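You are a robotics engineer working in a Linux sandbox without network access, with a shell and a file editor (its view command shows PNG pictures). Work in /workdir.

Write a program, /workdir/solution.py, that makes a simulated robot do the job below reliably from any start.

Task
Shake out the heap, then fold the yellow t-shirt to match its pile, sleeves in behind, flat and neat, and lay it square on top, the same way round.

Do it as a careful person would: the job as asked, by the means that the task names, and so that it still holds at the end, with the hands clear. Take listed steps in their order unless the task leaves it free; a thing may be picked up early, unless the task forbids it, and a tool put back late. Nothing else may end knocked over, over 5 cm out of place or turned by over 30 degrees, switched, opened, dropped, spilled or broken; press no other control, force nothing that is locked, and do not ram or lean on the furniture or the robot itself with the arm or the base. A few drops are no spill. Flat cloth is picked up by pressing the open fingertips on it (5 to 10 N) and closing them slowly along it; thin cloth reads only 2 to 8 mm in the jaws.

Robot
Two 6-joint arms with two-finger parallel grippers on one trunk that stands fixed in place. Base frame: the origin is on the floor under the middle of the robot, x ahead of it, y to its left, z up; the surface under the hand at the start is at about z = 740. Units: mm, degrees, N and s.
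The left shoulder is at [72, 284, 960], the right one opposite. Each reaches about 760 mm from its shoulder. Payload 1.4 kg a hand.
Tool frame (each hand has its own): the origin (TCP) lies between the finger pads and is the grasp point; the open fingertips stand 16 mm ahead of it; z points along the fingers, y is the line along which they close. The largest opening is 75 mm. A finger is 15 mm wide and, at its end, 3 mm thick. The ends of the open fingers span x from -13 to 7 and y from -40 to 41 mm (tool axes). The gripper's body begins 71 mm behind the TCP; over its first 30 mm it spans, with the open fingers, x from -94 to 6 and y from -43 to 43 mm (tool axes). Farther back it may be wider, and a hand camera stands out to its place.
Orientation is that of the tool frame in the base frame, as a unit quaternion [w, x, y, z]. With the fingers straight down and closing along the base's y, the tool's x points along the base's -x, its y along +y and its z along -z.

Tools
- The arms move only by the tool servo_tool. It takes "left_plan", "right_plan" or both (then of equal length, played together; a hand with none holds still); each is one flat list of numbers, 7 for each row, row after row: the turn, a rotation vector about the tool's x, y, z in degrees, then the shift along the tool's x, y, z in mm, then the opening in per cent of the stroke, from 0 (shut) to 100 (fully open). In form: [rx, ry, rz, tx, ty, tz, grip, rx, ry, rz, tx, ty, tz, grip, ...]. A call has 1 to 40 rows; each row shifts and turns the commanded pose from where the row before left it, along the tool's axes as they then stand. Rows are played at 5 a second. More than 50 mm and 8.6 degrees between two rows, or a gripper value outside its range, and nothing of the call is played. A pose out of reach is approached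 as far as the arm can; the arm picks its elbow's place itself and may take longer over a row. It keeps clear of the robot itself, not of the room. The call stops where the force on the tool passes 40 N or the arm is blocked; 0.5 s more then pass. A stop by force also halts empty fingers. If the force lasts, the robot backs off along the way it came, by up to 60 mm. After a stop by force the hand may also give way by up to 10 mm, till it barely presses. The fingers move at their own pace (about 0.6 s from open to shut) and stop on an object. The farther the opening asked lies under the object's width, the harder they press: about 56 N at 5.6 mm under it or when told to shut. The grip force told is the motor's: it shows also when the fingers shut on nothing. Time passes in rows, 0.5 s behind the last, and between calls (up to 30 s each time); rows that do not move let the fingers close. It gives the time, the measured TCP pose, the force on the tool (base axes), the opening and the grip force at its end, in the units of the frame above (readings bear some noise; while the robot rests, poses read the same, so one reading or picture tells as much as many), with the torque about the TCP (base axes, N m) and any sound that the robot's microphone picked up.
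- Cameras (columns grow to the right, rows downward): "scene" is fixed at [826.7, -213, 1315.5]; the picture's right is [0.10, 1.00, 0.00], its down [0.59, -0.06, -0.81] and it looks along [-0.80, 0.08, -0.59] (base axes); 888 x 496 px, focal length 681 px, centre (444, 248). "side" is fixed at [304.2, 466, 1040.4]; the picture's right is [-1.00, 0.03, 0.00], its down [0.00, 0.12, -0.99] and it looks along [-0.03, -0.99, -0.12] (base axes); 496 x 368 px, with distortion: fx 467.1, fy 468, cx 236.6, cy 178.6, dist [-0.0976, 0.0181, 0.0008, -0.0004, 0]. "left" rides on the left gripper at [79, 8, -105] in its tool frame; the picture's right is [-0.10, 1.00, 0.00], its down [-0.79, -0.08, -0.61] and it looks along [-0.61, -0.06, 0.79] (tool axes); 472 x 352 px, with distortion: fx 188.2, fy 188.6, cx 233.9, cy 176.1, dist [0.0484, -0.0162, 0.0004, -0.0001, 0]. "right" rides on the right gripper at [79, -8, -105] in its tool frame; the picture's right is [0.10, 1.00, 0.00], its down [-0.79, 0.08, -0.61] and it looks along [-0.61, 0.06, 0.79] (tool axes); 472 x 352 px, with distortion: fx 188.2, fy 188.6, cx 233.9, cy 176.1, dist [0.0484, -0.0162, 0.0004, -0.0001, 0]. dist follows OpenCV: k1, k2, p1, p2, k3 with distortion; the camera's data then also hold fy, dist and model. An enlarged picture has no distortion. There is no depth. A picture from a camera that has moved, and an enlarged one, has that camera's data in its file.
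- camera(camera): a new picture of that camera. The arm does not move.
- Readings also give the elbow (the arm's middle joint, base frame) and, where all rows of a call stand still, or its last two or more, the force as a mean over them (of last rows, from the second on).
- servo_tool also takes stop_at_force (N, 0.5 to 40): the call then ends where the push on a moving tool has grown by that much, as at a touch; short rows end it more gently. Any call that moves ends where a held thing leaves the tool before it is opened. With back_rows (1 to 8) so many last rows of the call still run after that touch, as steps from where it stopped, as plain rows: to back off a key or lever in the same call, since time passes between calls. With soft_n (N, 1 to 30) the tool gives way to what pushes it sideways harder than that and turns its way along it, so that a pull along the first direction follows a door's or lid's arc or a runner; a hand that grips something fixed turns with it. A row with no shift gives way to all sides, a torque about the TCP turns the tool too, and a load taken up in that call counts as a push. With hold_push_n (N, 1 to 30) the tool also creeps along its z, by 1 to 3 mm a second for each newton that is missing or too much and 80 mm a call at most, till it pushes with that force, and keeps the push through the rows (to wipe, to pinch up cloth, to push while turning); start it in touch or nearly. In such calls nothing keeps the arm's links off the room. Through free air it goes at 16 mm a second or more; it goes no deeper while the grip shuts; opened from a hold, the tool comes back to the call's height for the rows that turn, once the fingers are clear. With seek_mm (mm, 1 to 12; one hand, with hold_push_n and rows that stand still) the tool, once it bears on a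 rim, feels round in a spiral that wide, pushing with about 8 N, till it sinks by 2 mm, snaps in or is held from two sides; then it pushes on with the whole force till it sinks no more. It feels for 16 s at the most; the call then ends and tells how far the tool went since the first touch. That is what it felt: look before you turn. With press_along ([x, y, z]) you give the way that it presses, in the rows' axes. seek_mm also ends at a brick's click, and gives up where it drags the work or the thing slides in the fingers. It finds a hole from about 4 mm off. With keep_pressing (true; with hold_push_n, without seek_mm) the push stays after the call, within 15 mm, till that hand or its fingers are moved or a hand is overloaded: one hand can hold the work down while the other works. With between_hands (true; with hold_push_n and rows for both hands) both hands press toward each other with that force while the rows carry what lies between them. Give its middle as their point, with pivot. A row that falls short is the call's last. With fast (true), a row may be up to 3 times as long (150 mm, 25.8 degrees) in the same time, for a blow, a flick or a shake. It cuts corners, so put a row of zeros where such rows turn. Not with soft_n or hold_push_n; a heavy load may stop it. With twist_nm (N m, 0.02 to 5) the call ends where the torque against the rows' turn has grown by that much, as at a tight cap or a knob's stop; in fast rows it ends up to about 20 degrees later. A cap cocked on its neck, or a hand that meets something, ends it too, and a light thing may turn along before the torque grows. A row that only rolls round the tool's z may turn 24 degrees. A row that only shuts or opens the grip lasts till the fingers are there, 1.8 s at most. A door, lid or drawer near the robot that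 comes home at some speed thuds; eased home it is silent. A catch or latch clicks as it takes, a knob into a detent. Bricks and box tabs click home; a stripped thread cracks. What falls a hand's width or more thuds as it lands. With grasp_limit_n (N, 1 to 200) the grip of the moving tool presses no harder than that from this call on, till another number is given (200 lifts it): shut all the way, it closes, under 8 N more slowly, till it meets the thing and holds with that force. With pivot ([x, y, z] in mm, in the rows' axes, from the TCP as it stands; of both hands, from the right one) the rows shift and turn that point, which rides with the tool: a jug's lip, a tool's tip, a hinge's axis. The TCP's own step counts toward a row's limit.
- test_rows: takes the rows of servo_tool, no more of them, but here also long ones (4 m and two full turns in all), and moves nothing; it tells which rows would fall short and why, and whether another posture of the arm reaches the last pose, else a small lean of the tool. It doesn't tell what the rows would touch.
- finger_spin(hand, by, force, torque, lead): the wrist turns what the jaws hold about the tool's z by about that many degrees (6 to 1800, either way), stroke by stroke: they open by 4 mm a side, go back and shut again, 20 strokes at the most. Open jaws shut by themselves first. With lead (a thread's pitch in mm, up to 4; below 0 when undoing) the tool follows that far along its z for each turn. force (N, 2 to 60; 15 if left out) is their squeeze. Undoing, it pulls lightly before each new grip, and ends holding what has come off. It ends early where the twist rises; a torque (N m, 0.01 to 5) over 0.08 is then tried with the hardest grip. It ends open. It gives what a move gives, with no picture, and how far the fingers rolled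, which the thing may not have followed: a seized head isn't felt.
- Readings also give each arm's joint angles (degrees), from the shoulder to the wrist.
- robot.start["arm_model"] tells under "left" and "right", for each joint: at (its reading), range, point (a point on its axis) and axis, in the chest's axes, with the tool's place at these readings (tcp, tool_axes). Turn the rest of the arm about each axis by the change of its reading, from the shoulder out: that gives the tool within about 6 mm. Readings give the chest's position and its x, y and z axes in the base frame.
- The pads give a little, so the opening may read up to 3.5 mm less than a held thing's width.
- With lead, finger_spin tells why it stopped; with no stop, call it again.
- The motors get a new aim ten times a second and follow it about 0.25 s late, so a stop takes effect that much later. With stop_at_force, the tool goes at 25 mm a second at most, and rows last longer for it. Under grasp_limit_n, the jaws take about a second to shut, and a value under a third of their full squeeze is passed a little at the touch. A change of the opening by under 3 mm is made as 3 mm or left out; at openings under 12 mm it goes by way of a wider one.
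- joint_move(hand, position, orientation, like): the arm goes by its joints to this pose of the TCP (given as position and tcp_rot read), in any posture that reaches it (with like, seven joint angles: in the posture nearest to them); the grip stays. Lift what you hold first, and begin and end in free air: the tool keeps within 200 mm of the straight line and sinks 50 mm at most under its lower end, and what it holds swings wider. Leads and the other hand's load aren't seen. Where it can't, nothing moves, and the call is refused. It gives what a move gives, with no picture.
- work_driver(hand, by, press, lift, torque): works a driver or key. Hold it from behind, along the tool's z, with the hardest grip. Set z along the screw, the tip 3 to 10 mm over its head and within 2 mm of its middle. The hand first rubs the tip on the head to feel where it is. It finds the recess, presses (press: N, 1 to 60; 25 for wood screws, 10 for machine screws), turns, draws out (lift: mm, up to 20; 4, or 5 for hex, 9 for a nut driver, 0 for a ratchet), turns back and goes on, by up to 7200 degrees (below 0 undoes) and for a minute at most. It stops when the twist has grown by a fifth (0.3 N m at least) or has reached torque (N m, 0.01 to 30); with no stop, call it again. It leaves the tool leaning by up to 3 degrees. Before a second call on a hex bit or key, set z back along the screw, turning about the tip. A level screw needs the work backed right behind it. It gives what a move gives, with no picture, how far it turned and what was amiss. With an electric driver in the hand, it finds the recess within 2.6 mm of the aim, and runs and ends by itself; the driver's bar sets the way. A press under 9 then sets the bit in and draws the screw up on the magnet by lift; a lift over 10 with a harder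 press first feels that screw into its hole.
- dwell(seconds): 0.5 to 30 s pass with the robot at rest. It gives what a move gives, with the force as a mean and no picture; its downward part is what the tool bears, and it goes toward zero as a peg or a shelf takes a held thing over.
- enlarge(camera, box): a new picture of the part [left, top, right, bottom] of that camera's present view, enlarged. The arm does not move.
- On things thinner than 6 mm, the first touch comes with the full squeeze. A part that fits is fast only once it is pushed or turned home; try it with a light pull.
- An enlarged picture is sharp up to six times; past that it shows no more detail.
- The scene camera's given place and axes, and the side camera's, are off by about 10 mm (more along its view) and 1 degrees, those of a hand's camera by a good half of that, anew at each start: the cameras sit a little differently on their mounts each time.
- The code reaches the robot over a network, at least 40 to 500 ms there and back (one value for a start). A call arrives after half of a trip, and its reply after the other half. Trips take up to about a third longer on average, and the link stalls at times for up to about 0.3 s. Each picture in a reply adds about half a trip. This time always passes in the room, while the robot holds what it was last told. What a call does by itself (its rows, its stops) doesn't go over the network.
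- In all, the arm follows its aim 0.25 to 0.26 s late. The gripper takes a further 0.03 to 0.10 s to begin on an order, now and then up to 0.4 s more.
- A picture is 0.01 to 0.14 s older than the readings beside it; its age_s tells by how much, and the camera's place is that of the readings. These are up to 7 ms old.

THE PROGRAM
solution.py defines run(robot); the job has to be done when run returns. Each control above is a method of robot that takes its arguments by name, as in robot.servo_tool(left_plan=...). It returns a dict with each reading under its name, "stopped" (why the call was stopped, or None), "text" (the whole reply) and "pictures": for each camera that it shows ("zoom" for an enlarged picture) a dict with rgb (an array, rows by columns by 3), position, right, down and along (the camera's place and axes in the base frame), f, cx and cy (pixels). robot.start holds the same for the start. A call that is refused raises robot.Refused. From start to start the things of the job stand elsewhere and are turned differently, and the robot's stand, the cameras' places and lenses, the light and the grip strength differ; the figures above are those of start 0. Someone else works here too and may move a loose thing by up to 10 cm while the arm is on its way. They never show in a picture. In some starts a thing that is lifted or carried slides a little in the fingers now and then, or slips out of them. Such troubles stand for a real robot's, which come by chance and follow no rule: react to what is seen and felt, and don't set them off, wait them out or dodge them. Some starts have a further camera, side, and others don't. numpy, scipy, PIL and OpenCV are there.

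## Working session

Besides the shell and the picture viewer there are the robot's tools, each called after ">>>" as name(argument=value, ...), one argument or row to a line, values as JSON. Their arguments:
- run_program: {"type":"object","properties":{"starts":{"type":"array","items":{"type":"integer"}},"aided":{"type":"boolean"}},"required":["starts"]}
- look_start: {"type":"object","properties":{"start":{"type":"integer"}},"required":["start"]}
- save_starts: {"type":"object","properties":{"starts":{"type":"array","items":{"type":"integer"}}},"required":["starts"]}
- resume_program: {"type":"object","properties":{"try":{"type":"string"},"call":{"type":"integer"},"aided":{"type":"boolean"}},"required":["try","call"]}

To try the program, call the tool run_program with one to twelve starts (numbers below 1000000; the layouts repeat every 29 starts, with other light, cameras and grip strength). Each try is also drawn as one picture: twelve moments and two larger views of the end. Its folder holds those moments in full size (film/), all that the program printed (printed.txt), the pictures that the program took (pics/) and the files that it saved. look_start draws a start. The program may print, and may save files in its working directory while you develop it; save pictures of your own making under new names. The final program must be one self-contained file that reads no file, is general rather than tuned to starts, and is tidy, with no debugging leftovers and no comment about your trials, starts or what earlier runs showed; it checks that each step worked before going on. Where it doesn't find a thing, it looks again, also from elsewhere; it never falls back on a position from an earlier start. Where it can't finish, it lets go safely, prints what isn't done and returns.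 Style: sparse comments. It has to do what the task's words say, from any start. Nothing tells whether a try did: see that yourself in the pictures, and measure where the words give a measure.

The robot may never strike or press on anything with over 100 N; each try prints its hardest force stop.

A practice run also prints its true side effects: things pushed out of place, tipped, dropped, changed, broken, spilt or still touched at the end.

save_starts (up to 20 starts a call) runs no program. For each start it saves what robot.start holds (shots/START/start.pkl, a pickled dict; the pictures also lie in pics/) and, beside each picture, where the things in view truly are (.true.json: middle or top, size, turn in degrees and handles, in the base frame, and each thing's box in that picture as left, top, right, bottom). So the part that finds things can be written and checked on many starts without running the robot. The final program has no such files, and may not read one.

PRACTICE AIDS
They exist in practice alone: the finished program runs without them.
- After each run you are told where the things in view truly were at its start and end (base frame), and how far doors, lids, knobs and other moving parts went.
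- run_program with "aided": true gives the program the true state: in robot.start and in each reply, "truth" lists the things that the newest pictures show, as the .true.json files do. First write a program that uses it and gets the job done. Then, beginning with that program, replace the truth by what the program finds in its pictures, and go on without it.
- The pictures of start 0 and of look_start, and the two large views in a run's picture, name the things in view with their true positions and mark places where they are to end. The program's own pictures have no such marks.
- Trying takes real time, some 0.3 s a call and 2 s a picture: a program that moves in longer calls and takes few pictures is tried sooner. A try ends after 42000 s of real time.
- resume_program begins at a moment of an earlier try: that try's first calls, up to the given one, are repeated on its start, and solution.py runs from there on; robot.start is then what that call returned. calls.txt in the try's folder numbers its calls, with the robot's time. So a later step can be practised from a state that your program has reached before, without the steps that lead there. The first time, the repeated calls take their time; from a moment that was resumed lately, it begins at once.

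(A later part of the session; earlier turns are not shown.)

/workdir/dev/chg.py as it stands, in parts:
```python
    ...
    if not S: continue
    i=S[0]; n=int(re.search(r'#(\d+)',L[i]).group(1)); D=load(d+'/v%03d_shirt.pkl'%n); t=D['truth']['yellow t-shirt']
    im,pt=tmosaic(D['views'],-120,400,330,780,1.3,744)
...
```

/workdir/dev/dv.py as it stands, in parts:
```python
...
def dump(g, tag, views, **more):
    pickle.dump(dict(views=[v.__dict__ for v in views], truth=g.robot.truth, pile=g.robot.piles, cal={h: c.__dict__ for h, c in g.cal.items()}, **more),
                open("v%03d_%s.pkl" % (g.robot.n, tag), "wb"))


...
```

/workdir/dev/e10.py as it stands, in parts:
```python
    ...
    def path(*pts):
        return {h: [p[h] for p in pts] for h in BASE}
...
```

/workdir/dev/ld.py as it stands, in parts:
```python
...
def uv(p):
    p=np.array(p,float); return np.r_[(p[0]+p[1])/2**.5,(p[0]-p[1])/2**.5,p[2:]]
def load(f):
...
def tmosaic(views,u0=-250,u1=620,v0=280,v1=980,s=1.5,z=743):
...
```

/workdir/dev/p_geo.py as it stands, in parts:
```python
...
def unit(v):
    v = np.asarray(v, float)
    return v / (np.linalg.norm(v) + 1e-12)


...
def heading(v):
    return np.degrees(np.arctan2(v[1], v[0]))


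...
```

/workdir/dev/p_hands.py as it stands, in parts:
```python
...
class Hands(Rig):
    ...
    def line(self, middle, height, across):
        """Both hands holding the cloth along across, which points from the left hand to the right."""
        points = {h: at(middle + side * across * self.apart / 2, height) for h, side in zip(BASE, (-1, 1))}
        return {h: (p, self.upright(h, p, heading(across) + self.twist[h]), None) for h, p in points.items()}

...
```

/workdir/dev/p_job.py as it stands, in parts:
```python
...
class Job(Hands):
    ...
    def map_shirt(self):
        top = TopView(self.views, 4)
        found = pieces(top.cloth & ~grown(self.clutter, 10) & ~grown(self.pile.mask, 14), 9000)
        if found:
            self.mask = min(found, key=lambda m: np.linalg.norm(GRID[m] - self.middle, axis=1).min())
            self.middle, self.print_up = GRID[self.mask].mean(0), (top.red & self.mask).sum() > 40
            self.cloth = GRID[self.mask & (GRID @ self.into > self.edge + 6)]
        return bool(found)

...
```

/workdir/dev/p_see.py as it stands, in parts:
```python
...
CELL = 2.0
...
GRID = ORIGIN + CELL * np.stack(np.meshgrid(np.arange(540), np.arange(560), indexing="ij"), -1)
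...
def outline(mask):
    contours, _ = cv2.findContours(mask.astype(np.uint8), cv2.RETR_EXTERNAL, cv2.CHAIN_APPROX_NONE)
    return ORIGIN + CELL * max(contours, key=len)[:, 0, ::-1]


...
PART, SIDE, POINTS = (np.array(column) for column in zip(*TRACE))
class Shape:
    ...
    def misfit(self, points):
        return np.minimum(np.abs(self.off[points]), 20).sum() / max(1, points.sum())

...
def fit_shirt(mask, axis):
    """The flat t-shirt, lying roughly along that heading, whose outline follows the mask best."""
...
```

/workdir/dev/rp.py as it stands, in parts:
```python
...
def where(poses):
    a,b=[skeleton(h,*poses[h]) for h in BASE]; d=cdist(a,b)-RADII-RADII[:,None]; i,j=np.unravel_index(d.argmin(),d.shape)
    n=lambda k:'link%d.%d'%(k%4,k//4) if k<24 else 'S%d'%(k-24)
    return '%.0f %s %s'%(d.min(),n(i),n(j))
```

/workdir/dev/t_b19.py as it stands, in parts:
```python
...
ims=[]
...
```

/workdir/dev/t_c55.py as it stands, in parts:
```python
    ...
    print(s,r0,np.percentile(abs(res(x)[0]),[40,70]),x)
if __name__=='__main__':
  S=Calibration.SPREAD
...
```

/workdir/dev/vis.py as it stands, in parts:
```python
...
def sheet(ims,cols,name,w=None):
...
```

```bash
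cd /workdir/dev && cat ld.py rp.py t_fit.py; grep -l "^    fit" ../runs/*/log.txt | cut -d/ -f3 | tr '\n' ' '; ls ../runs/*/v*_shirt.pkl | wc -l
```

```text
import pickle,glob,os,sys
import numpy as np, cv2
from vis import sheet
src=''.join(open('/workdir/dev/'+f).read() for f in ('p_geo.py','p_rig.py','p_see.py','p_hands.py','p_job.py') if os.path.exists('/workdir/dev/'+f))
exec(compile(src,'lib','exec'))
np.set_printoptions(precision=1,suppress=True,linewidth=200)
def tab(u,v,z=740): return np.array([(u+v)/2**.5,(u-v)/2**.5,z])
def uv(p):
    p=np.array(p,float); return np.r_[(p[0]+p[1])/2**.5,(p[0]-p[1])/2**.5,p[2:]]
def load(f):
    d=pickle.load(open(f,'rb'))
    cal={}
    for h,c in d['cal'].items():
        cal[h]=Calibration(h); cal[h].__dict__.update(c)
        if 'gripper' in c: cal[h].clear=ndimage.binary_erosion(~c['gripper'],iterations=4)
    V=[]
    old=cal['right'].x[12]>.2 and 'gripper' in d['cal']['right']
    if old:
        X=pickle.load(open('/workdir/dev/newcal.pkl','rb'))[int(f.split('start')[1].split('/')[0])]
        for h in cal: cal[h].x=X[h]
    for x in d['views']:
        v=View.__new__(View); v.__dict__.update(x); V.append(v)
        if old: cal[v.hand].correct(v)
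        if not hasattr(v,'clear'):
            v.clear=cal[v.hand].clear
    for v in V:
        if getattr(v,'colour',None) is None: v.colour=table_colour([w for w in V if w.hand==v.hand],v.clear) if not any(getattr(w,'colour',None) is not None and w.hand==v.hand for w in V) else [w.colour for w in V if getattr(w,'colour',None) is not None and w.hand==v.hand][0]
    d['views']=V; d['cal']=cal
    return d
def tmosaic(views,u0=-250,u1=620,v0=280,v1=980,s=1.5,z=743):
    # table frame picture: u to the left, v upward (as the robot sees it)
    Vv,U=np.meshgrid(np.arange(v1,v0,-s),np.arange(u1,u0,-s),indexing='ij')
    P=np.stack([(U+Vv)/2**.5,(U-Vv)/2**.5,U*0+z],-1)
    out=np.zeros(U.shape+(3,),np.float32); W=np.zeros(U.shape,np.float32)
    for v in views:
        px=v.project(P).astype(np.float32)
        im=cv2.remap(v.rgb,px[...,0],px[...,1],cv2.INTER_LINEAR).astype(np.float32)
        ok=cv2.remap(v.clear.astype(np.uint8),px[...,0],px[...,1],cv2.INTER_NEAREST)>0
        d=P-v.p; r=np.linalg.norm(d,axis=-1)
        w=ok*((-d[...,2]/r)**2*400/r*(v.K[0,0]/188)**.3)**20
        out+=im*w[...,None]; W+=w
    im=(out/np.maximum(W,1e-30)[...,None]).astype(np.uint8)
    def pt(p):
        q=uv(p); return int((u1-q[0])/s),int((v1-q[1])/s)
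    for u in range(int(np.ceil(u0/100))*100,u1,100):
        c=int((u1-u)/s); im[::6,c:c+1]=(255,255,255); cv2.putText(im,str(u),(c,im.shape[0]-3),0,.4,(255,0,0))
    for v in range(int(np.ceil(v0/100))*100,v1,100):
        r=int((v1-v)/s); im[r:r+1,::6]=(255,255,255); cv2.putText(im,str(v),(0,r),0,.4,(255,0,0))
    return im,pt
def drawn(f,truth=True,**kw):
    d=load(f); im,pt=tmosaic(d['views'],**kw)
    t=d['truth'].get('yellow t-shirt')
    if truth and t and 'own_corners' in t:
        for k,c in enumerate(t['own_corners']+[t['neck']]): cv2.circle(im,pt(c),3,[(255,0,0),(255,0,0),(0,0,255),(0,0,255),(255,0,255)][k],-1)
    cv2.putText(im,f.split('runs/')[-1][:-4],(3,14),0,.5,(255,0,0),1)
    return im

def uvview(img,u0=-250,u1=620,v0=280,v1=980,s=1.5):
    Vv,U=np.meshgrid(np.arange(v1,v0,-s),np.arange(u1,u0,-s),indexing='ij')
    P=(np.stack([(U+Vv)/2**.5,(U-Vv)/2**.5],-1)-ORIGIN)/CELL
    im=cv2.remap(np.clip(img,0,255).astype(np.uint8),P[...,1].astype(np.float32),P[...,0].astype(np.float32),cv2.INTER_LINEAR)
    def pt(p):
        q=uv(p); return int((u1-q[0])/s),int((v1-q[1])/s)
    return im,pt
def edge(m): return m&~ndimage.binary_erosion(m)
def T(u,v): return tab(u,v)[:2]
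from ld import *
import zlib,re
class Stub:
    Refused=KeyError
def job(f):
    c=pickle.loads(zlib.decompress(open('/workdir/runs/'+f+'.pkl','rb').read()))
    r=Stub(); r.start=c['last']; g=Job(r)
    for k,v in c['rig'].items():
        if isinstance(v,tuple) and isinstance(v[0],str):
            o=object.__new__(globals()[v[0][1:]]); o.__dict__.update(v[1]); v=o
        setattr(g,k,v)
    for h in g.cal: g.cal[h].__dict__.update(c['cal'][h])
    return g
def where(poses):
    a,b=[skeleton(h,*poses[h]) for h in BASE]; d=cdist(a,b)-RADII-RADII[:,None]; i,j=np.unravel_index(d.argmin(),d.shape)
    n=lambda k:'link%d.%d'%(k%4,k//4) if k<24 else 'S%d'%(k-24)
    return '%.0f %s %s'%(d.min(),n(i),n(j))
from ld import *
import zlib,re
out=[]
for g in sys.argv[1:]:
  for d in sorted(glob.glob('/workdir/runs/'+g)):
    L=open(d+'/log.txt').read().split('\n')
    for i,l in enumerate(L):
        if l.startswith('    fit') and float(l.split()[4])>.25:
            n=int(re.search(r'#(\d+)',L[i-1]).group(1))
            c=pickle.loads(zlib.decompress(open(d+'/c%03d.pkl'%n,'rb').read()))['rig']
            out.append((d[14:]+'/%d'%n,c))
            a,b=(fit_shirt(c['mask'],heading(c[k])) for k in('along','into'))
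            f=lambda s:'%.1f %.1f hem %.1f in %.2f %s'%(s.misfit(PART!='x'),s.misfit(PART!='sleeve'),s.misfit(POINTS[:,1]>230),(s.area()&c['mask']).sum()/c['mask'].sum(),uv(s.down*10).round())
            print(out[-1][0],'%.2f |'%a.share,f(a),'|',f(b))
pickle.dump(out,open('/tmp/states.pkl','wb'))
053_start0 053_start2 053_start21 053_start3 053_start5 053_start6 055_start0 055_start1 055_start10 055_start2 055_start21 055_start3 055_start4 055_start5 055_start6 055_start7 055_start8 055_start9 056_start0 056_start1 056_start10 056_start2 056_start21 056_start3 056_start4 056_start5 056_start6 056_start7 056_start8 056_start9 058_start0 058_start1 058_start10 058_start19 058_start2 058_start21 058_start3 058_start5 058_start6 058_start7 058_start8 058_start9 064_start11 064_start12 064_start13 064_start14 064_start16 064_start17 064_start19 064_start26 064_start28 064_start4 064_start5 064_start7 066_start1 066_start11 066_start12 066_start13 066_start16 066_start17 066_start2 066_start20 066_start21 066_start28 066_start4 066_start5 724
```

```bash
cd /workdir/dev && cat > mkstates.py <<'E'
from ld import *
import zlib,re
out=pickle.load(open('states.pkl','rb')) if os.path.exists('states.pkl') else {}
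for g in sys.argv[1:]:
  for d in sorted(glob.glob('/workdir/runs/'+g)):
    L=open(d+'/log.txt').read().split('\n')
    for i,l in enumerate(L):
        if l.startswith('    fit'):
            try:
                n=int(re.search(r'#(\d+)',L[i-1]).group(1)); name=d[14:]+'/c%03d'%n
                if name in out: continue
                c=pickle.loads(zlib.decompress(open(d+'/c%03d.pkl'%n,'rb').read()))['rig']
                D=load(d+'/v%03d_shirt.pkl'%n)
            except Exception as e: print(d,i,repr(e)[:50]); continue
            t=D['truth']['yellow t-shirt']
            a,b=(fit_shirt(c['mask'],heading(c[k])) for k in('along','into'))
            im,_=tmosaic(D['views'],-200,420,290,860,2.4,744)
            out[name]=dict(mask=np.packbits(c['mask']),along=c['along'],into=c['into'],edge=c['edge'],print_up=c.get('print_up'),t=t,a=a.__dict__,b=b.__dict__,im=im)
pickle.dump(out,open('states.pkl','wb'))
print(len(out))
E
time python3 mkstates.py '05[3568]_start*' '06[46]_start*' | tail -5
```

```text
356
real	1m37.999s
user	1m35.739s
sys	0m1.656s
```

```bash
cd /workdir/dev && cat > st.py <<'E'
from ld import *
ST=pickle.load(open('/workdir/dev/states.pkl','rb'))
for k,s in ST.items():
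    s['mask']=np.unpackbits(s['mask'])[:540*560].reshape(540,560)>0
    for f in 'ab':
        o=object.__new__(Shape); o.__dict__.update(s[f]); s[f]=o
    s['name']=k.replace('start','').replace('/c','/')[1:]
def pt(p):
    q=uv(p); return int((420-q[0])/2.4),int((860-q[1])/2.4)
def pic(s,text=''):
    im=s['im'].copy(); t=s['t']
    for k,c in enumerate(t['own_corners']+[t['neck']]): cv2.circle(im,pt(c),3,[(255,0,0),(255,0,0),(0,0,255),(0,0,255),(255,0,255)][k],-1)
    cv2.putText(im,s['name']+' '+text,(3,12),0,.42,(255,255,255),1)
    return im
def hemgood(s):
    a=s['a']; return a.misfit(POINTS[:,1]>230)<5 and (a.share>.8 or a.down@s['along']>0)
E
cat > t_tips.py <<'E'
from st import *
def tips(mask):
    rim = outline(mask)[::3]
    near = cdist(rim, GRID[mask][::5]) < 65
    fill = near.sum(1) * 5 * CELL ** 2 / (np.pi * 65 ** 2)
    best = fill <= np.where(cdist(rim, rim) < 90, fill, 1).min(1)
    return [(rim[k], unit(rim[k]-GRID[mask][::5][near[k]].mean(0)), fill[k]) for k in np.nonzero(best & (fill<0.4))[0]]
if __name__=='__main__':
    J=[s for s in ST.values() if s['a'].share>.3 and not hemgood(s) and not s['a'].flat]
    print(len(J)); ims=[]
    for s in J[int(sys.argv[1]):int(sys.argv[2])]:
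        im=pic(s,'%.0f %.0f h%.0f'%(s['a'].error,s['b'].error,s['a'].misfit(POINTS[:,1]>230)))
        for p,n,f in tips(s['mask']):
            cv2.line(im,pt(p),pt(p+25*n),(0,0,0),2); cv2.putText(im,'%d'%(f*100),pt(p+45*n),0,.4,(255,255,0),1)
        ims.append(im)
    sheet(ims,7,'a')
E
python3 t_tips.py 0 56
```

```text
130
```

View /workdir/v/a.jpg

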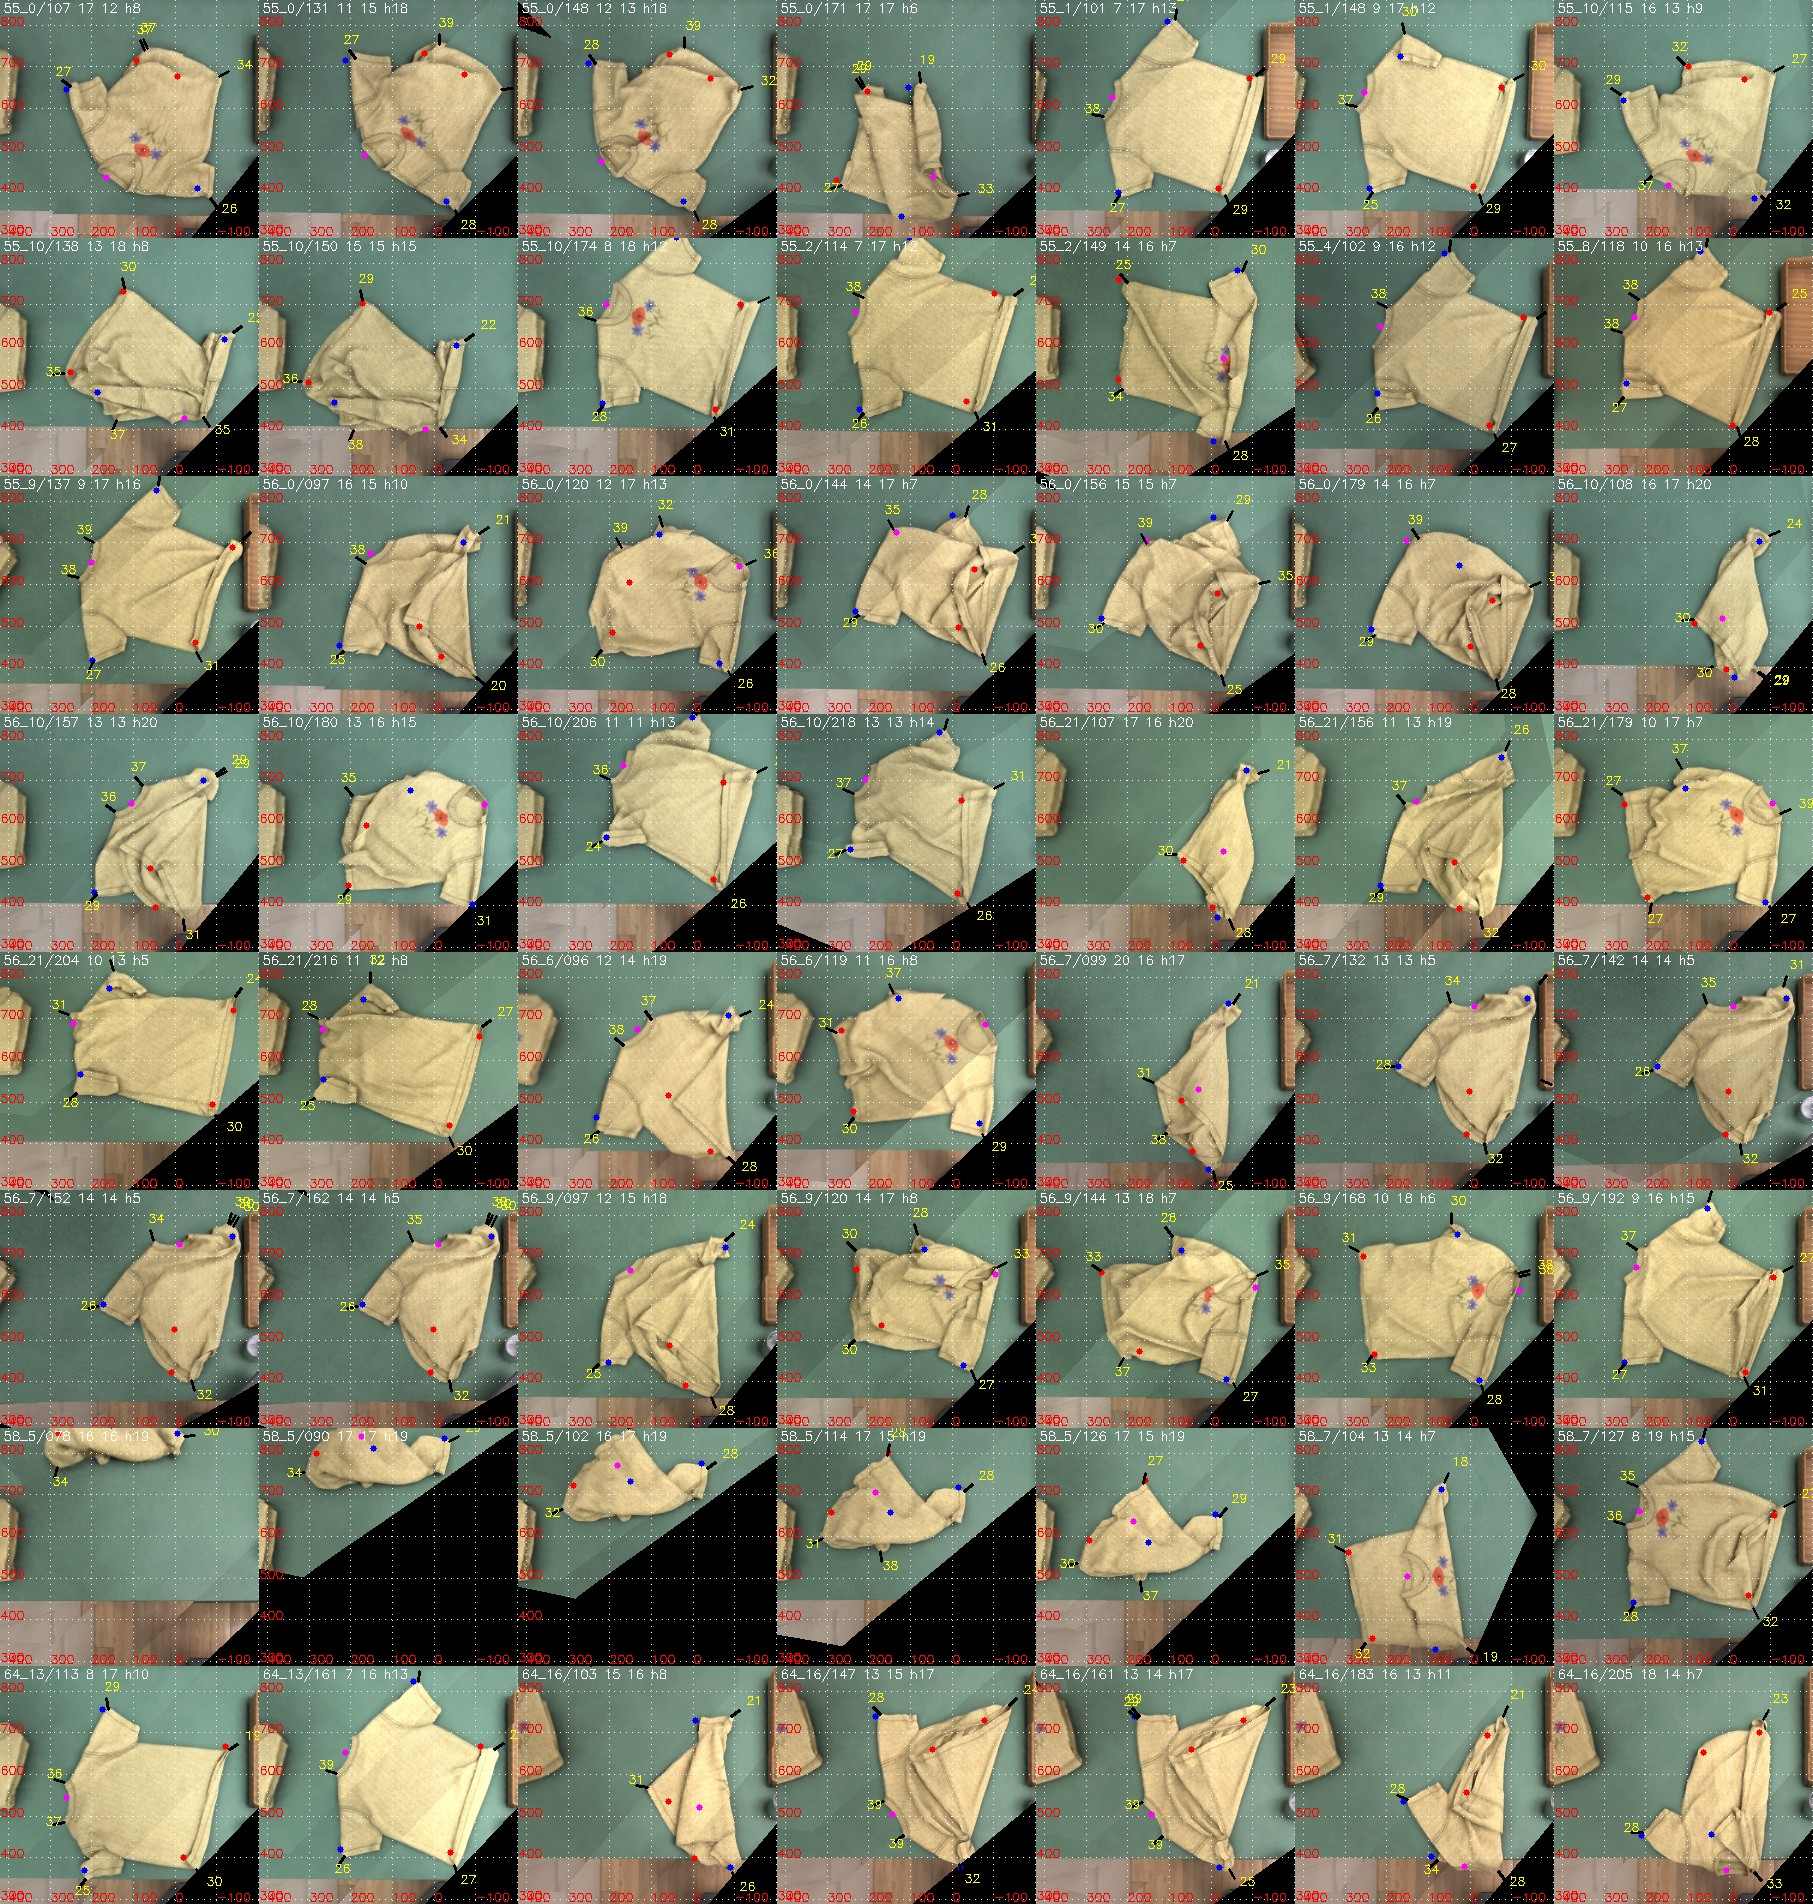

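```bash
cd /workdir/dev && python3 t_tips.py 56 112
```

```text
130
```

View /workdir/v/a.jpg

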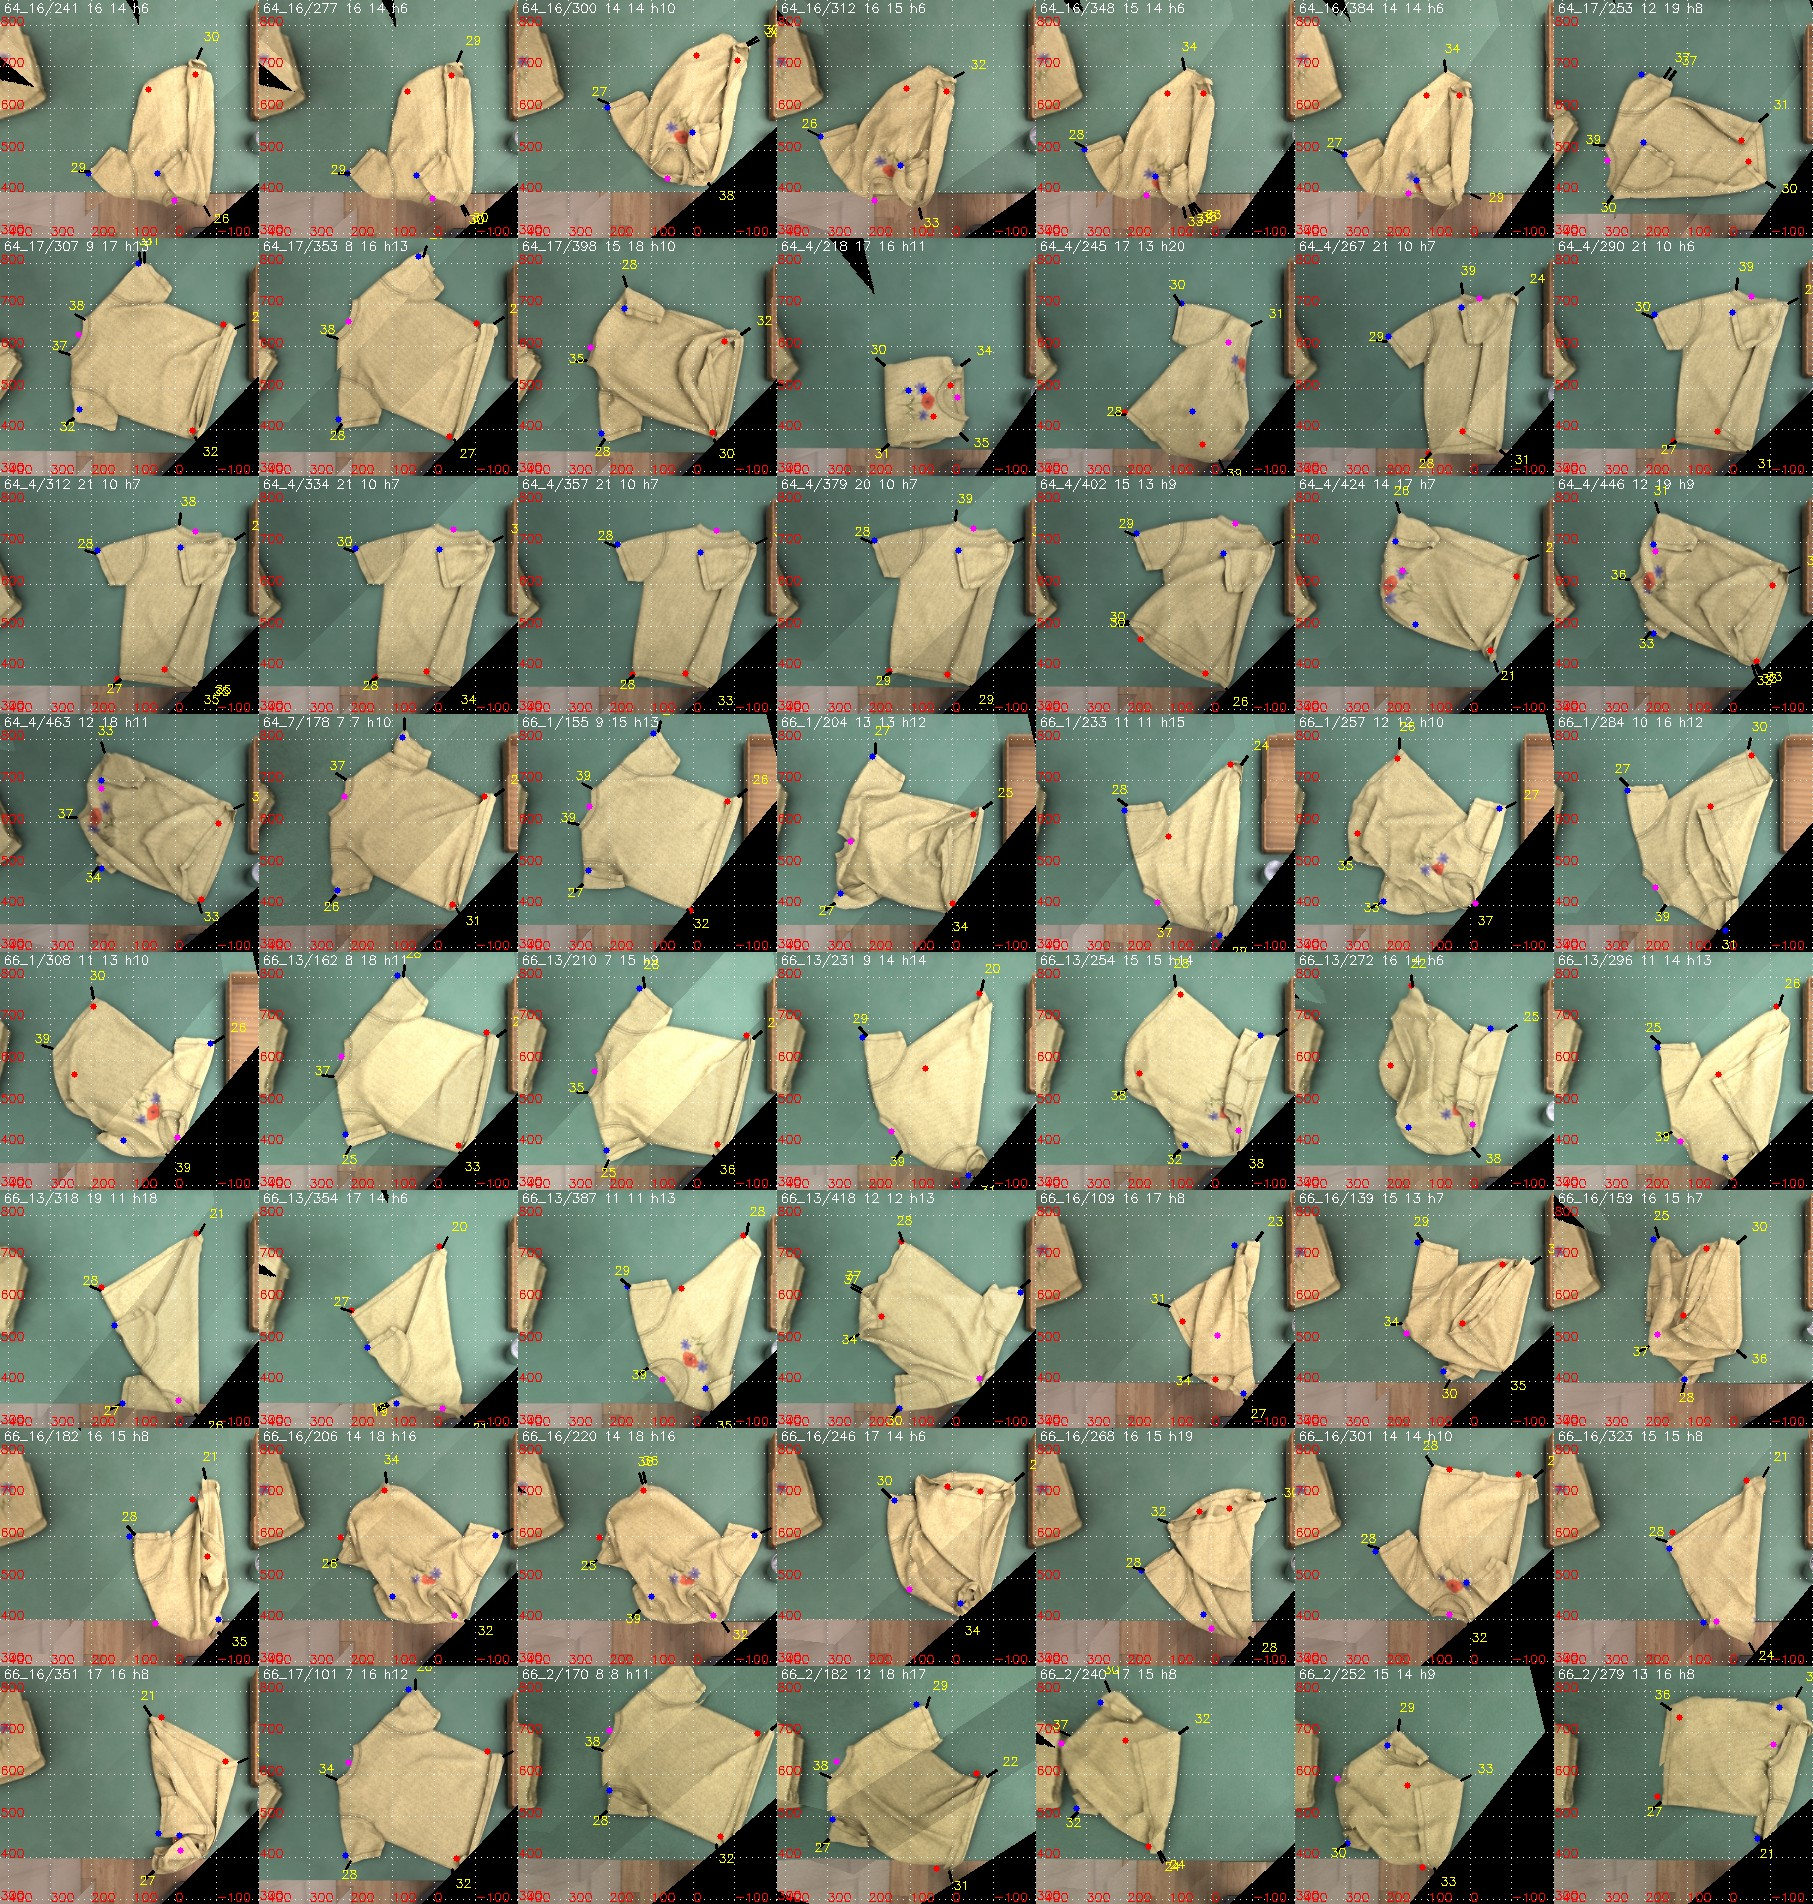

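```bash
cd /workdir/dev && cat ../runs/066_start16/printed.txt | tail -5; grep -n "!!" ../runs/066_start*/log.txt | cut -c9-260; sed -n '/#206/,/#228/p' ../runs/066_start16/log.txt | cut -c1-200; sed -n 205,212p ../runs/066_start16/calls.txt | cut -c1-300
```

```text
066_start13/log.txt:178:   !! call 261 left hand out of reach, approached as far as the arm can: row 3 (row 3: the arm would meet the other arm; short by 38.0 mm and 1.0 degrees)
066_start13/log.txt:179:   !! call 261 right hand out of reach, approached as far as the arm can: row 3 (row 3: the arm would meet the other arm; short by 13.0 mm and 0.0 degrees)
066_start13/log.txt:280:   !! call 399 left hand out of reach, approached as far as the arm can: row 3 (row 3: the arm would meet the other arm; short by 12.0 mm and 1.0 degrees)
066_start16/log.txt:71:   !! call 140 the right forearm leant on something, up to 9 N
066_start16/log.txt:80:   !! call 146 left hand out of reach, approached as far as the arm can: row 3 (row 3: the arm would meet the other arm; short by 42.0 mm and 1.0 degrees)
066_start16/log.txt:82:   !! call 149 left hand out of reach, approached as far as the arm can: row 1 (row 1: the arm would meet the other arm; short by 38.0 mm and 1.0 degrees)
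066_start16/log.txt:123:   !! call 207 the right forearm leant on something, up to 13 N
066_start16/log.txt:124:   !! call 207 servo_tool stopped: stopped in row 17 (right hand): the arm was blocked; the commanded pose is now the measured one
066_start16/log.txt:126:   !! call 211 the left forearm leant on something, up to 5 N
066_start2/log.txt:138:   !! call 228 servo_tool stopped: stopped in row 11 (right hand): the held thing left the tool; the commanded pose is now the measured one
066_start21/log.txt:66:   !! call 132 servo_tool stopped: stopped in row 6 (right hand): the held thing left the tool; the commanded pose is now the measured one
066_start21/log.txt:113:   !! call 208 right hand out of reach, approached as far as the arm can: row 15 (row 15: the arm would meet the other arm; short by 13.0 mm and 0.0 degrees)
066_start5/log.txt:126:   !! call 239 servo_tool stopped: stopped in row 6 (left hand): the force on the tool passed its limit at 40 N (the readings are from after the stop); the commanded pose is now the measured one
== shirt #206 t=313 real 2340 top 788.0 open 0.68
    fit 12.14 109.47 16.25 0.7 True [229. 597.] [-94. -33.]
   !! call 207 the right forearm leant on something, up to 13 N
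   !! call 207 servo_tool stopped: stopped in row 17 (right hand): the arm was blocked; the commanded pose is now the measured one
    FAILED stopped in row 17 (right hand): the arm was blocked; the commanded pose is now the measured one
   !! call 211 the left forearm leant on something, up to 5 N
== shirt #220 t=332 real 2352 top 788.0 open 0.68
    fit 12.21 106.22 15.9 0.7 True [231. 600.] [-94. -34.]
    aim left [10. -4.] 0.97 [-0. -1. -0.]
    aim right [ 2. -8.] 0.91 [-0.  1. -4.]
pressed  #224 t=339.3 l uv [122. 463. 749.] err [-8. 19. 30.] F [0. 1. 5.] open 26.1 st [ 35.   7. -10.]
pressed  #224 t=339.3 r uv [178. 685. 745.] err [ 8.  8. 21.] F [0. 0. 8.] open 38.9 st [ 14. -18.  53.]
closed   #225 t=340.8 l uv [116. 463. 749.] err [-3. 21. 33.] F [ 1. -0.  3.] open 1.7 st [ 35.   7. -10.]
closed   #225 t=340.8 r uv [167. 684. 744.] err [16. 12. 23.] F [1. 0. 7.] open 2.3 st [ 14. -18.  53.]
pinched  #226 t=341.9 l uv [118. 457. 755.] err [ 2. -1. -1.] F [ 2. -5.  1.] open 1.7 st [ 35.   7. -10.]
pinched  #226 t=341.9 r uv [162. 680. 764.] err [ 3. -1.  7.] F [-2. -2.  1.] open 2.3 st [ 13. -18.  53.]
    stretch 247.09 243.0
    stretch 267.09 259.64
    stretch 287.09 276.81
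    stretch 307.09 292.65
    stretch 327.09 300.93
hung     #232 t=349.0 l uv [ 264.  449. 1160.] err [ -6.   8. -10.] F [0. 5. 1.] open 1.7 st [66.  0. 20.]
hung     #232 t=349.0 r uv [ 201.  743. 1166.] err [  9. -16.  -5.] F [-1. -5. -2.] open 2.3 st [61. -0. 78.]
    lane [-79. 589.] 412.95 302.93
laid     #236 t=357.5 l uv [-38. 454. 759.] err [ 5. 12. 13.] F [ 1. -3.  2.] open 1.7 st [ 51. -25.  -1.]
laid     #236 t=357.5 r uv [-106.  733.  750.] err [ 9. -4.  4.] F [1. 1. 2.] open 2.3 st [-0. -0. 49.]
down     #237 t=358.4 l uv [-42. 461. 757.] err [ 1. 18. 26.] F [-1.  2.  2.] open 1.7 st [ 51. -25.  -1.]
down     #237 t=358.4 r uv [-106.  733.  749.] err [ 9. -4. 10.] F [1. 1. 5.] open 2.3 st [-0. -0. 49.]
== shirt #246 t=369 real 2546 top 779.0 open 0.65
    fit 11.49 52.64 5.99 0.66 False [255. 682.] [-97. -24.]
    aim left [4. 2.] 0.97 [ 2. -1.  3.]
    aim right [4. 6.] 0.94 [-1. -2.  6.]
pressed  #250 t=376.5 l uv [ 46. 455. 750.] err [-7. 23. 31.] F [0. 2. 6.] open 26.1 st [40.  0.  0.]
pressed  #250 t=376.5 r uv [-111.  732.  745.] err [-1.  7. 22.] F [-0.  2. 11.] open 25.5 st [ -0.  -0. -57.]
closed   #251 t=378.0 l uv [ 41. 452. 749.] err [-3. 25. 34.] F [1. 2. 6.] open 2.9 st [40.  0.  0.]
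closed   #251 t=378.0 r uv [-109.  726.  744.] err [-4. 10. 25.] F [ 1.  0. 11.] open 1.7 st [ -0.  -0. -57.]
pinched  #252 t=379.0 l uv [ 41. 444. 760.] err [2. 2. 4.] F [ 1. -1. -1.] open 2.6 st [40.  0.  0.]
pinched  #252 t=379.0 r uv [-106.  719.  753.] err [-2. -1.  1.] F [ 0. -2.  0.] open 1.7 st [ -0.  -0. -57.]
    stretch 362.58 350.5
    stretch 412.58 383.3
hung     #255 t=383.8 l uv [ 240.  360. 1164.] err [-1. 16. -5.] F [-1.  5.  2.] open 2.6 st [52.  0. -7.]
hung     #255 t=383.8 r uv [ 228.  743. 1160.] err [  8. -13. -10.] F [ 1. -1.  0.] open 1.7 st [ 67.  -0. -53.]
    lane [-69. 530.] 393.61 385.3
laid     #259 t=391.5 l uv [-54. 349. 751.] err [ 5. 12.  6.] F [ 0. -2.  1.] open 2.6 st [ 30. -25. -30.]
laid     #259 t=391.5 r uv [-76. 715. 746.] err [ 3. -7. -0.] F [2. 1. 2.] open 1.7 st [ -0.  -0. -80.]
== shirt #268 t=402 real 2701 top 774.0 open 0.56
    fit 13.42 145.63 18.76 0.56 False [123. 582.] [-92. -39.]
    aim left [-0. -2.] 0.98 [1. 0. 2.]
    aim right [-0. -2.] 0.98 [4. 2. 6.]
pressed  #272 t=409.4 l uv [ 89. 457. 748.] err [-5. 20. 30.] F [-0.  1.  4.] open 25.8 st [ 35.   9. -12.]
pressed  #272 t=409.4 r uv [ 73. 644. 741.] err [ 6.  3. 15.] F [0. 0. 5.] open 29.3 st [-6. -3. 70.]
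closed   #273 t=410.9 l uv [ 83. 457. 749.] err [-1. 22. 33.] F [-0.  2.  5.] open 0.0 st [ 35.   9. -12.]
closed   #273 t=410.9 r uv [ 70. 641. 741.] err [12.  8. 18.] F [1. 1. 8.] open 2.0 st [-6. -3. 70.]
pinched  #274 t=412.1 l uv [ 86. 451. 761.] err [5. 1. 4.] F [ 0. -3.  1.] open 0.0 st [ 35.   9. -12.]
pinched  #274 t=412.1 r uv [ 61. 632. 751.] err [ 1. -4. -4.] F [-0. -0. -0.] open 2.0 st [-6. -3. 70.]
    aim left [-0. -2.] 0.98 [-1.  2. -5.]
pressed  #277 t=415.6 l uv [ 83. 458. 749.] err [-5. 18. 30.] F [-0.  1.  4.] open 26.1 st [ 36.   9. -12.]
closed   #278 t=417.1 l uv [ 78. 458. 748.] err [ 1. 20. 33.] F [ 2. -2.  3.] open 2.3 st [ 36.   9. -12.]
pinched  #279 t=418.1 l uv [ 79. 454. 759.] err [6. 2. 3.] F [ 1. -3.  1.] open 2.3 st [ 36.   9. -12.]
    stretch 210 205.81
    stretch 230 222.36
    stretch 250 246.24
    stretch 270 262.25
    stretch 290 280.07
    stretch 310 295.89
    stretch 330 305.94
hung     #287 t=427.5 l uv [ 267.  447. 1166.] err [-4.  7. -4.] F [ 0.  3. -0.] open 2.0 st [66.  0. 10.]
hung     #287 t=427.5 r uv [ 200.  745. 1162.] err [  9. -14.  -8.] F [-1. -5. -2.] open 2.0 st [61. -0. 82.]
    lane [-79. 589.] 409.44 307.94
laid     #291 t=435.7 l uv [-34. 453. 760.] err [ 8. 13. 15.] F [ 0. -1.  0.] open 2.0 st [ 51. -25. -17.]
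laid     #291 t=435.7 r uv [-108.  734.  746.] err [ 8. -5.  0.] F [ 1. -1.  0.] open 2.0 st [-0. -0. 53.]
down     #292 t=436.6 l uv [-40. 458. 757.] err [ 3. 17. 28.] F [ 1. -0.  2.] open 2.0 st [ 52. -25. -17.]
down     #292 t=436.6 r uv [-108.  734.  746.] err [ 8. -5.  3.] F [0. 0. 2.] open 2.0 st [-0. -0. 53.]
== shirt #301 t=447 real 3055 top 776.0 open 0.77
    fit 10.91 110.68 10.21 0.77 True [-117.  759.] [ 62. -79.]
    aim left [2. 2.] 0.98 [ 2. -0.  2.]
    aim right [4. 4.] 0.86 [1. 1. 4.]
pressed  #305 t=454.9 l uv [137. 476. 749.] err [-5. 25. 31.] F [-0.  3.  3.] open 25.8 st [40.  0.  0.]
pressed  #305 t=454.9 r uv [-142.  732.  744.] err [ 0.  6. 21.] F [-0.  2. 10.] open 26.4 st [ -0.  -0. -42.]
closed   #306 t=456.4 l uv [133. 476. 749.] err [ 2. 28. 33.] F [1. 1. 5.] open 2.3 st [40.  0.  0.]
closed   #306 t=456.4 r uv [-139.  727.  743.] err [-4. 10. 24.] F [ 0. -0. 10.] open 1.7 st [ -0.  -0. -42.]
pinched  #307 t=457.4 l uv [131. 465. 760.] err [3. 2. 4.] F [ 0. -3.  0.] open 2.3 st [40.  0.  0.]
pinched  #307 t=457.4 r uv [-136.  722.  755.] err [-1. -0.  3.] F [-0. -2. -0.] open 1.7 st [ -0.  -0. -42.]
    stretch 420.28 407.31
    stretch 425.0 412.82
hung     #310 t=462.8 l uv [ 242.  342. 1163.] err [ 1.  4. -7.] F [-1. -0. -2.] open 2.0 st [ 51.   0. -30.]
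hung     #310 t=462.8 r uv [ 223.  754. 1166.] err [ 3. -8. -4.] F [-1. -3. -2.] open 1.7 st [ 69.  -0. -52.]
    lane [-54. 530.] 378.61 425.0
laid     #314 t=470.5 l uv [-39. 326. 752.] err [5. 8. 6.] F [ 1. -3.  1.] open 2.0 st [ 30. -25. -30.]
laid     #314 t=470.5 r uv [-62. 740. 744.] err [ 3. -2. -2.] F [ 1. -0.  2.] open 1.7 st [ -0.  -0. -78.]
== shirt #323 t=481 real 3321 top 762.0 open 0.47
    fit 11.81 0.0 7.57 0.46 False [-246.  654.] [ 88. -48.]
    aim left [-0.  2.] 0.94 [ 2.  2. -1.]
    aim right [ 4. -0.] 0.95 [2. 3. 2.]
pressed  #327 t=489.2 l uv [ 64. 442. 750.] err [-4. 21. 31.] F [-1.  2.  5.] open 26.4 st [ 35.  10. -14.]
pressed  #327 t=489.2 r uv [122. 607. 741.] err [ 6.  2. 15.] F [-0.  0.  7.] open 27.8 st [-8. -2. 77.]
closed   #328 t=490.8 l uv [ 59. 442. 750.] err [ 1. 23. 34.] F [ 1. -1.  3.] open 1.7 st [ 35.  10. -14.]
closed   #328 t=490.8 r uv [118. 604. 741.] err [12.  7. 18.] F [1. 2. 9.] open 2.3 st [-8. -2. 77.]
pinched  #329 t=491.7 l uv [ 60. 434. 752.] err [ 7.  0. -4.] F [ 2. -4.  0.] open 1.4 st [ 35.  10. -14.]
pinched  #329 t=491.7 r uv [109. 591. 746.] err [ 1. -9. -9.] F [ 0.  0. -0.] open 2.0 st [-8. -2. 77.]
    aim left [-4.  4.] 0.95 [ 1.  1. -2.]
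pressed  #332 t=495.2 l uv [ 56. 440. 750.] err [-5. 22. 31.] F [-0.  0.  6.] open 25.5 st [ 35.  11. -15.]
closed   #333 t=496.7 l uv [ 51. 439. 750.] err [-0. 23. 34.] F [-0.  1.  5.] open 4.1 st [ 35.  11. -15.]
pinched  #334 t=497.8 l uv [ 52. 433. 760.] err [6. 3. 4.] F [ 2. -3.  0.] open 4.1 st [ 35.  11. -15.]
    stretch 210 197.2
    stretch 230 203.4
hung     #337 t=502.5 l uv [ 254.  496. 1153.] err [ -5.   8. -17.] F [-0.  2. -2.] open 4.1 st [75.  0. 20.]
hung     #337 t=502.5 r uv [ 214.  695. 1153.] err [ 11. -16. -17.] F [ 2. -0.  1.] open 2.0 st [ 52.  -0. 108.]
    lane [-79. 549.] 415.0 205.4
laid     #341 t=510.8 l uv [-47. 465. 764.] err [ 7. 15. 19.] F [ 1. -2.  2.] open 3.8 st [ 54. -25.   8.]
laid     #341 t=510.8 r uv [-93. 648. 746.] err [11. -1. -0.] F [2. 2. 5.] open 2.0 st [-0. -0. 81.]
down     #342 t=511.7 l uv [-51. 470. 759.] err [ 4. 19. 34.] F [ 1. -2.  3.] open 3.8 st [ 54. -25.   8.]
down     #342 t=511.7 r uv [-93. 648. 746.] err [11. -1.  2.] F [2. 0. 3.] open 2.0 st [-0. -0. 81.]
== shirt #351 t=523 real 3704 top 803.0 open 0.44
    fit 12.06 0.0 7.64 0.44 False [252. 642.] [-95. -32.]
    aim left [-4. -4.] 0.87 [1. 2. 1.]
    aim right [ 6. -2.] 0.96 [ 2. -3.  3.]
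pressed  #355 t=529.8 l uv [ 36. 424. 749.] err [-3. 21. 30.] F [ 1. -0.  6.] open 25.8 st [32.  0.  0.]
pressed  #355 t=529.8 r uv [-133.  634.  745.] err [-0.  6. 18.] F [-0. -0.  8.] open 25.8 st [ -0.  -0. -22.]
closed   #356 t=531.3 l uv [ 30. 423. 748.] err [ 1. 26. 32.] F [0. 1. 6.] open 0.0 st [32.  0.  0.]
closed   #356 t=531.3 r uv [-128.  632.  745.] err [-5.  9. 21.] F [-1.  1. 11.] open 2.6 st [ -0.  -0. -22.]
pinched  #357 t=532.2 l uv [ 30. 412. 756.] err [ 5.  1. -0.] F [ 1. -4. -1.] open 0.0 st [32.  0.  0.]
pinched  #357 t=532.2 r uv [-126.  625.  748.] err [-3.  0. -4.] F [-0.  1.  0.] open 2.3 st [ -0.  -0. -22.]
    aim left [-10.  -0.] 0.86 [ -3.   4. -14.]
pressed  #360 t=535.8 l uv [ 28. 419. 749.] err [-4. 21. 29.] F [1. 1. 5.] open 26.1 st [32.  0. -1.]
closed   #361 t=537.3 l uv [ 22. 419. 748.] err [ 0. 26. 32.] F [1. 1. 6.] open 0.0 st [32.  0. -1.]
pinched  #362 t=538.2 l uv [ 25. 408. 757.] err [7. 2. 1.] F [ 1. -2. -0.] open 0.0 st [32.  0. -1.]
    aim left [-10.  -2.] 0.81 [-2.  1. -6.]
pressed  #365 t=541.8 l uv [ 23. 415. 750.] err [-4. 20. 31.] F [ 0. -0.  7.] open 26.1 st [32.  1. -1.]
closed   #366 t=543.5 l uv [ 15. 414. 750.] err [-3. 24. 34.] F [1. 0. 6.] open 0.0 st [32.  1. -1.]
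pinched  #367 t=544.4 l uv [ 19. 404. 755.] err [ 7.  1. -1.] F [ 1. -3. -1.] open 0.0 st [32.  1. -1.]
    FAILED the fingers did not catch the cloth
GAVE UP the shirt could not be laid out flat
== find #380 t=561 real 3998 top 782.0 open 0.44 (419, 696, 68) (424, 687, 71)
    box [400. 680.] theta 67 [159. 189.] fill 0.94
END 568.3 home [402. 682.] pile [400. 680.] -0.40207672119140625 [160. 190.] [159. 189.]
205 312.7 s servo_tool
206 312.9 s camera
207 317.8 s servo_tool
208 318.8 s joint_move
209 319.6 s joint_move
210 321.0 s servo_tool
211 322.1 s servo_tool
212 324.1 s servo_tool
```

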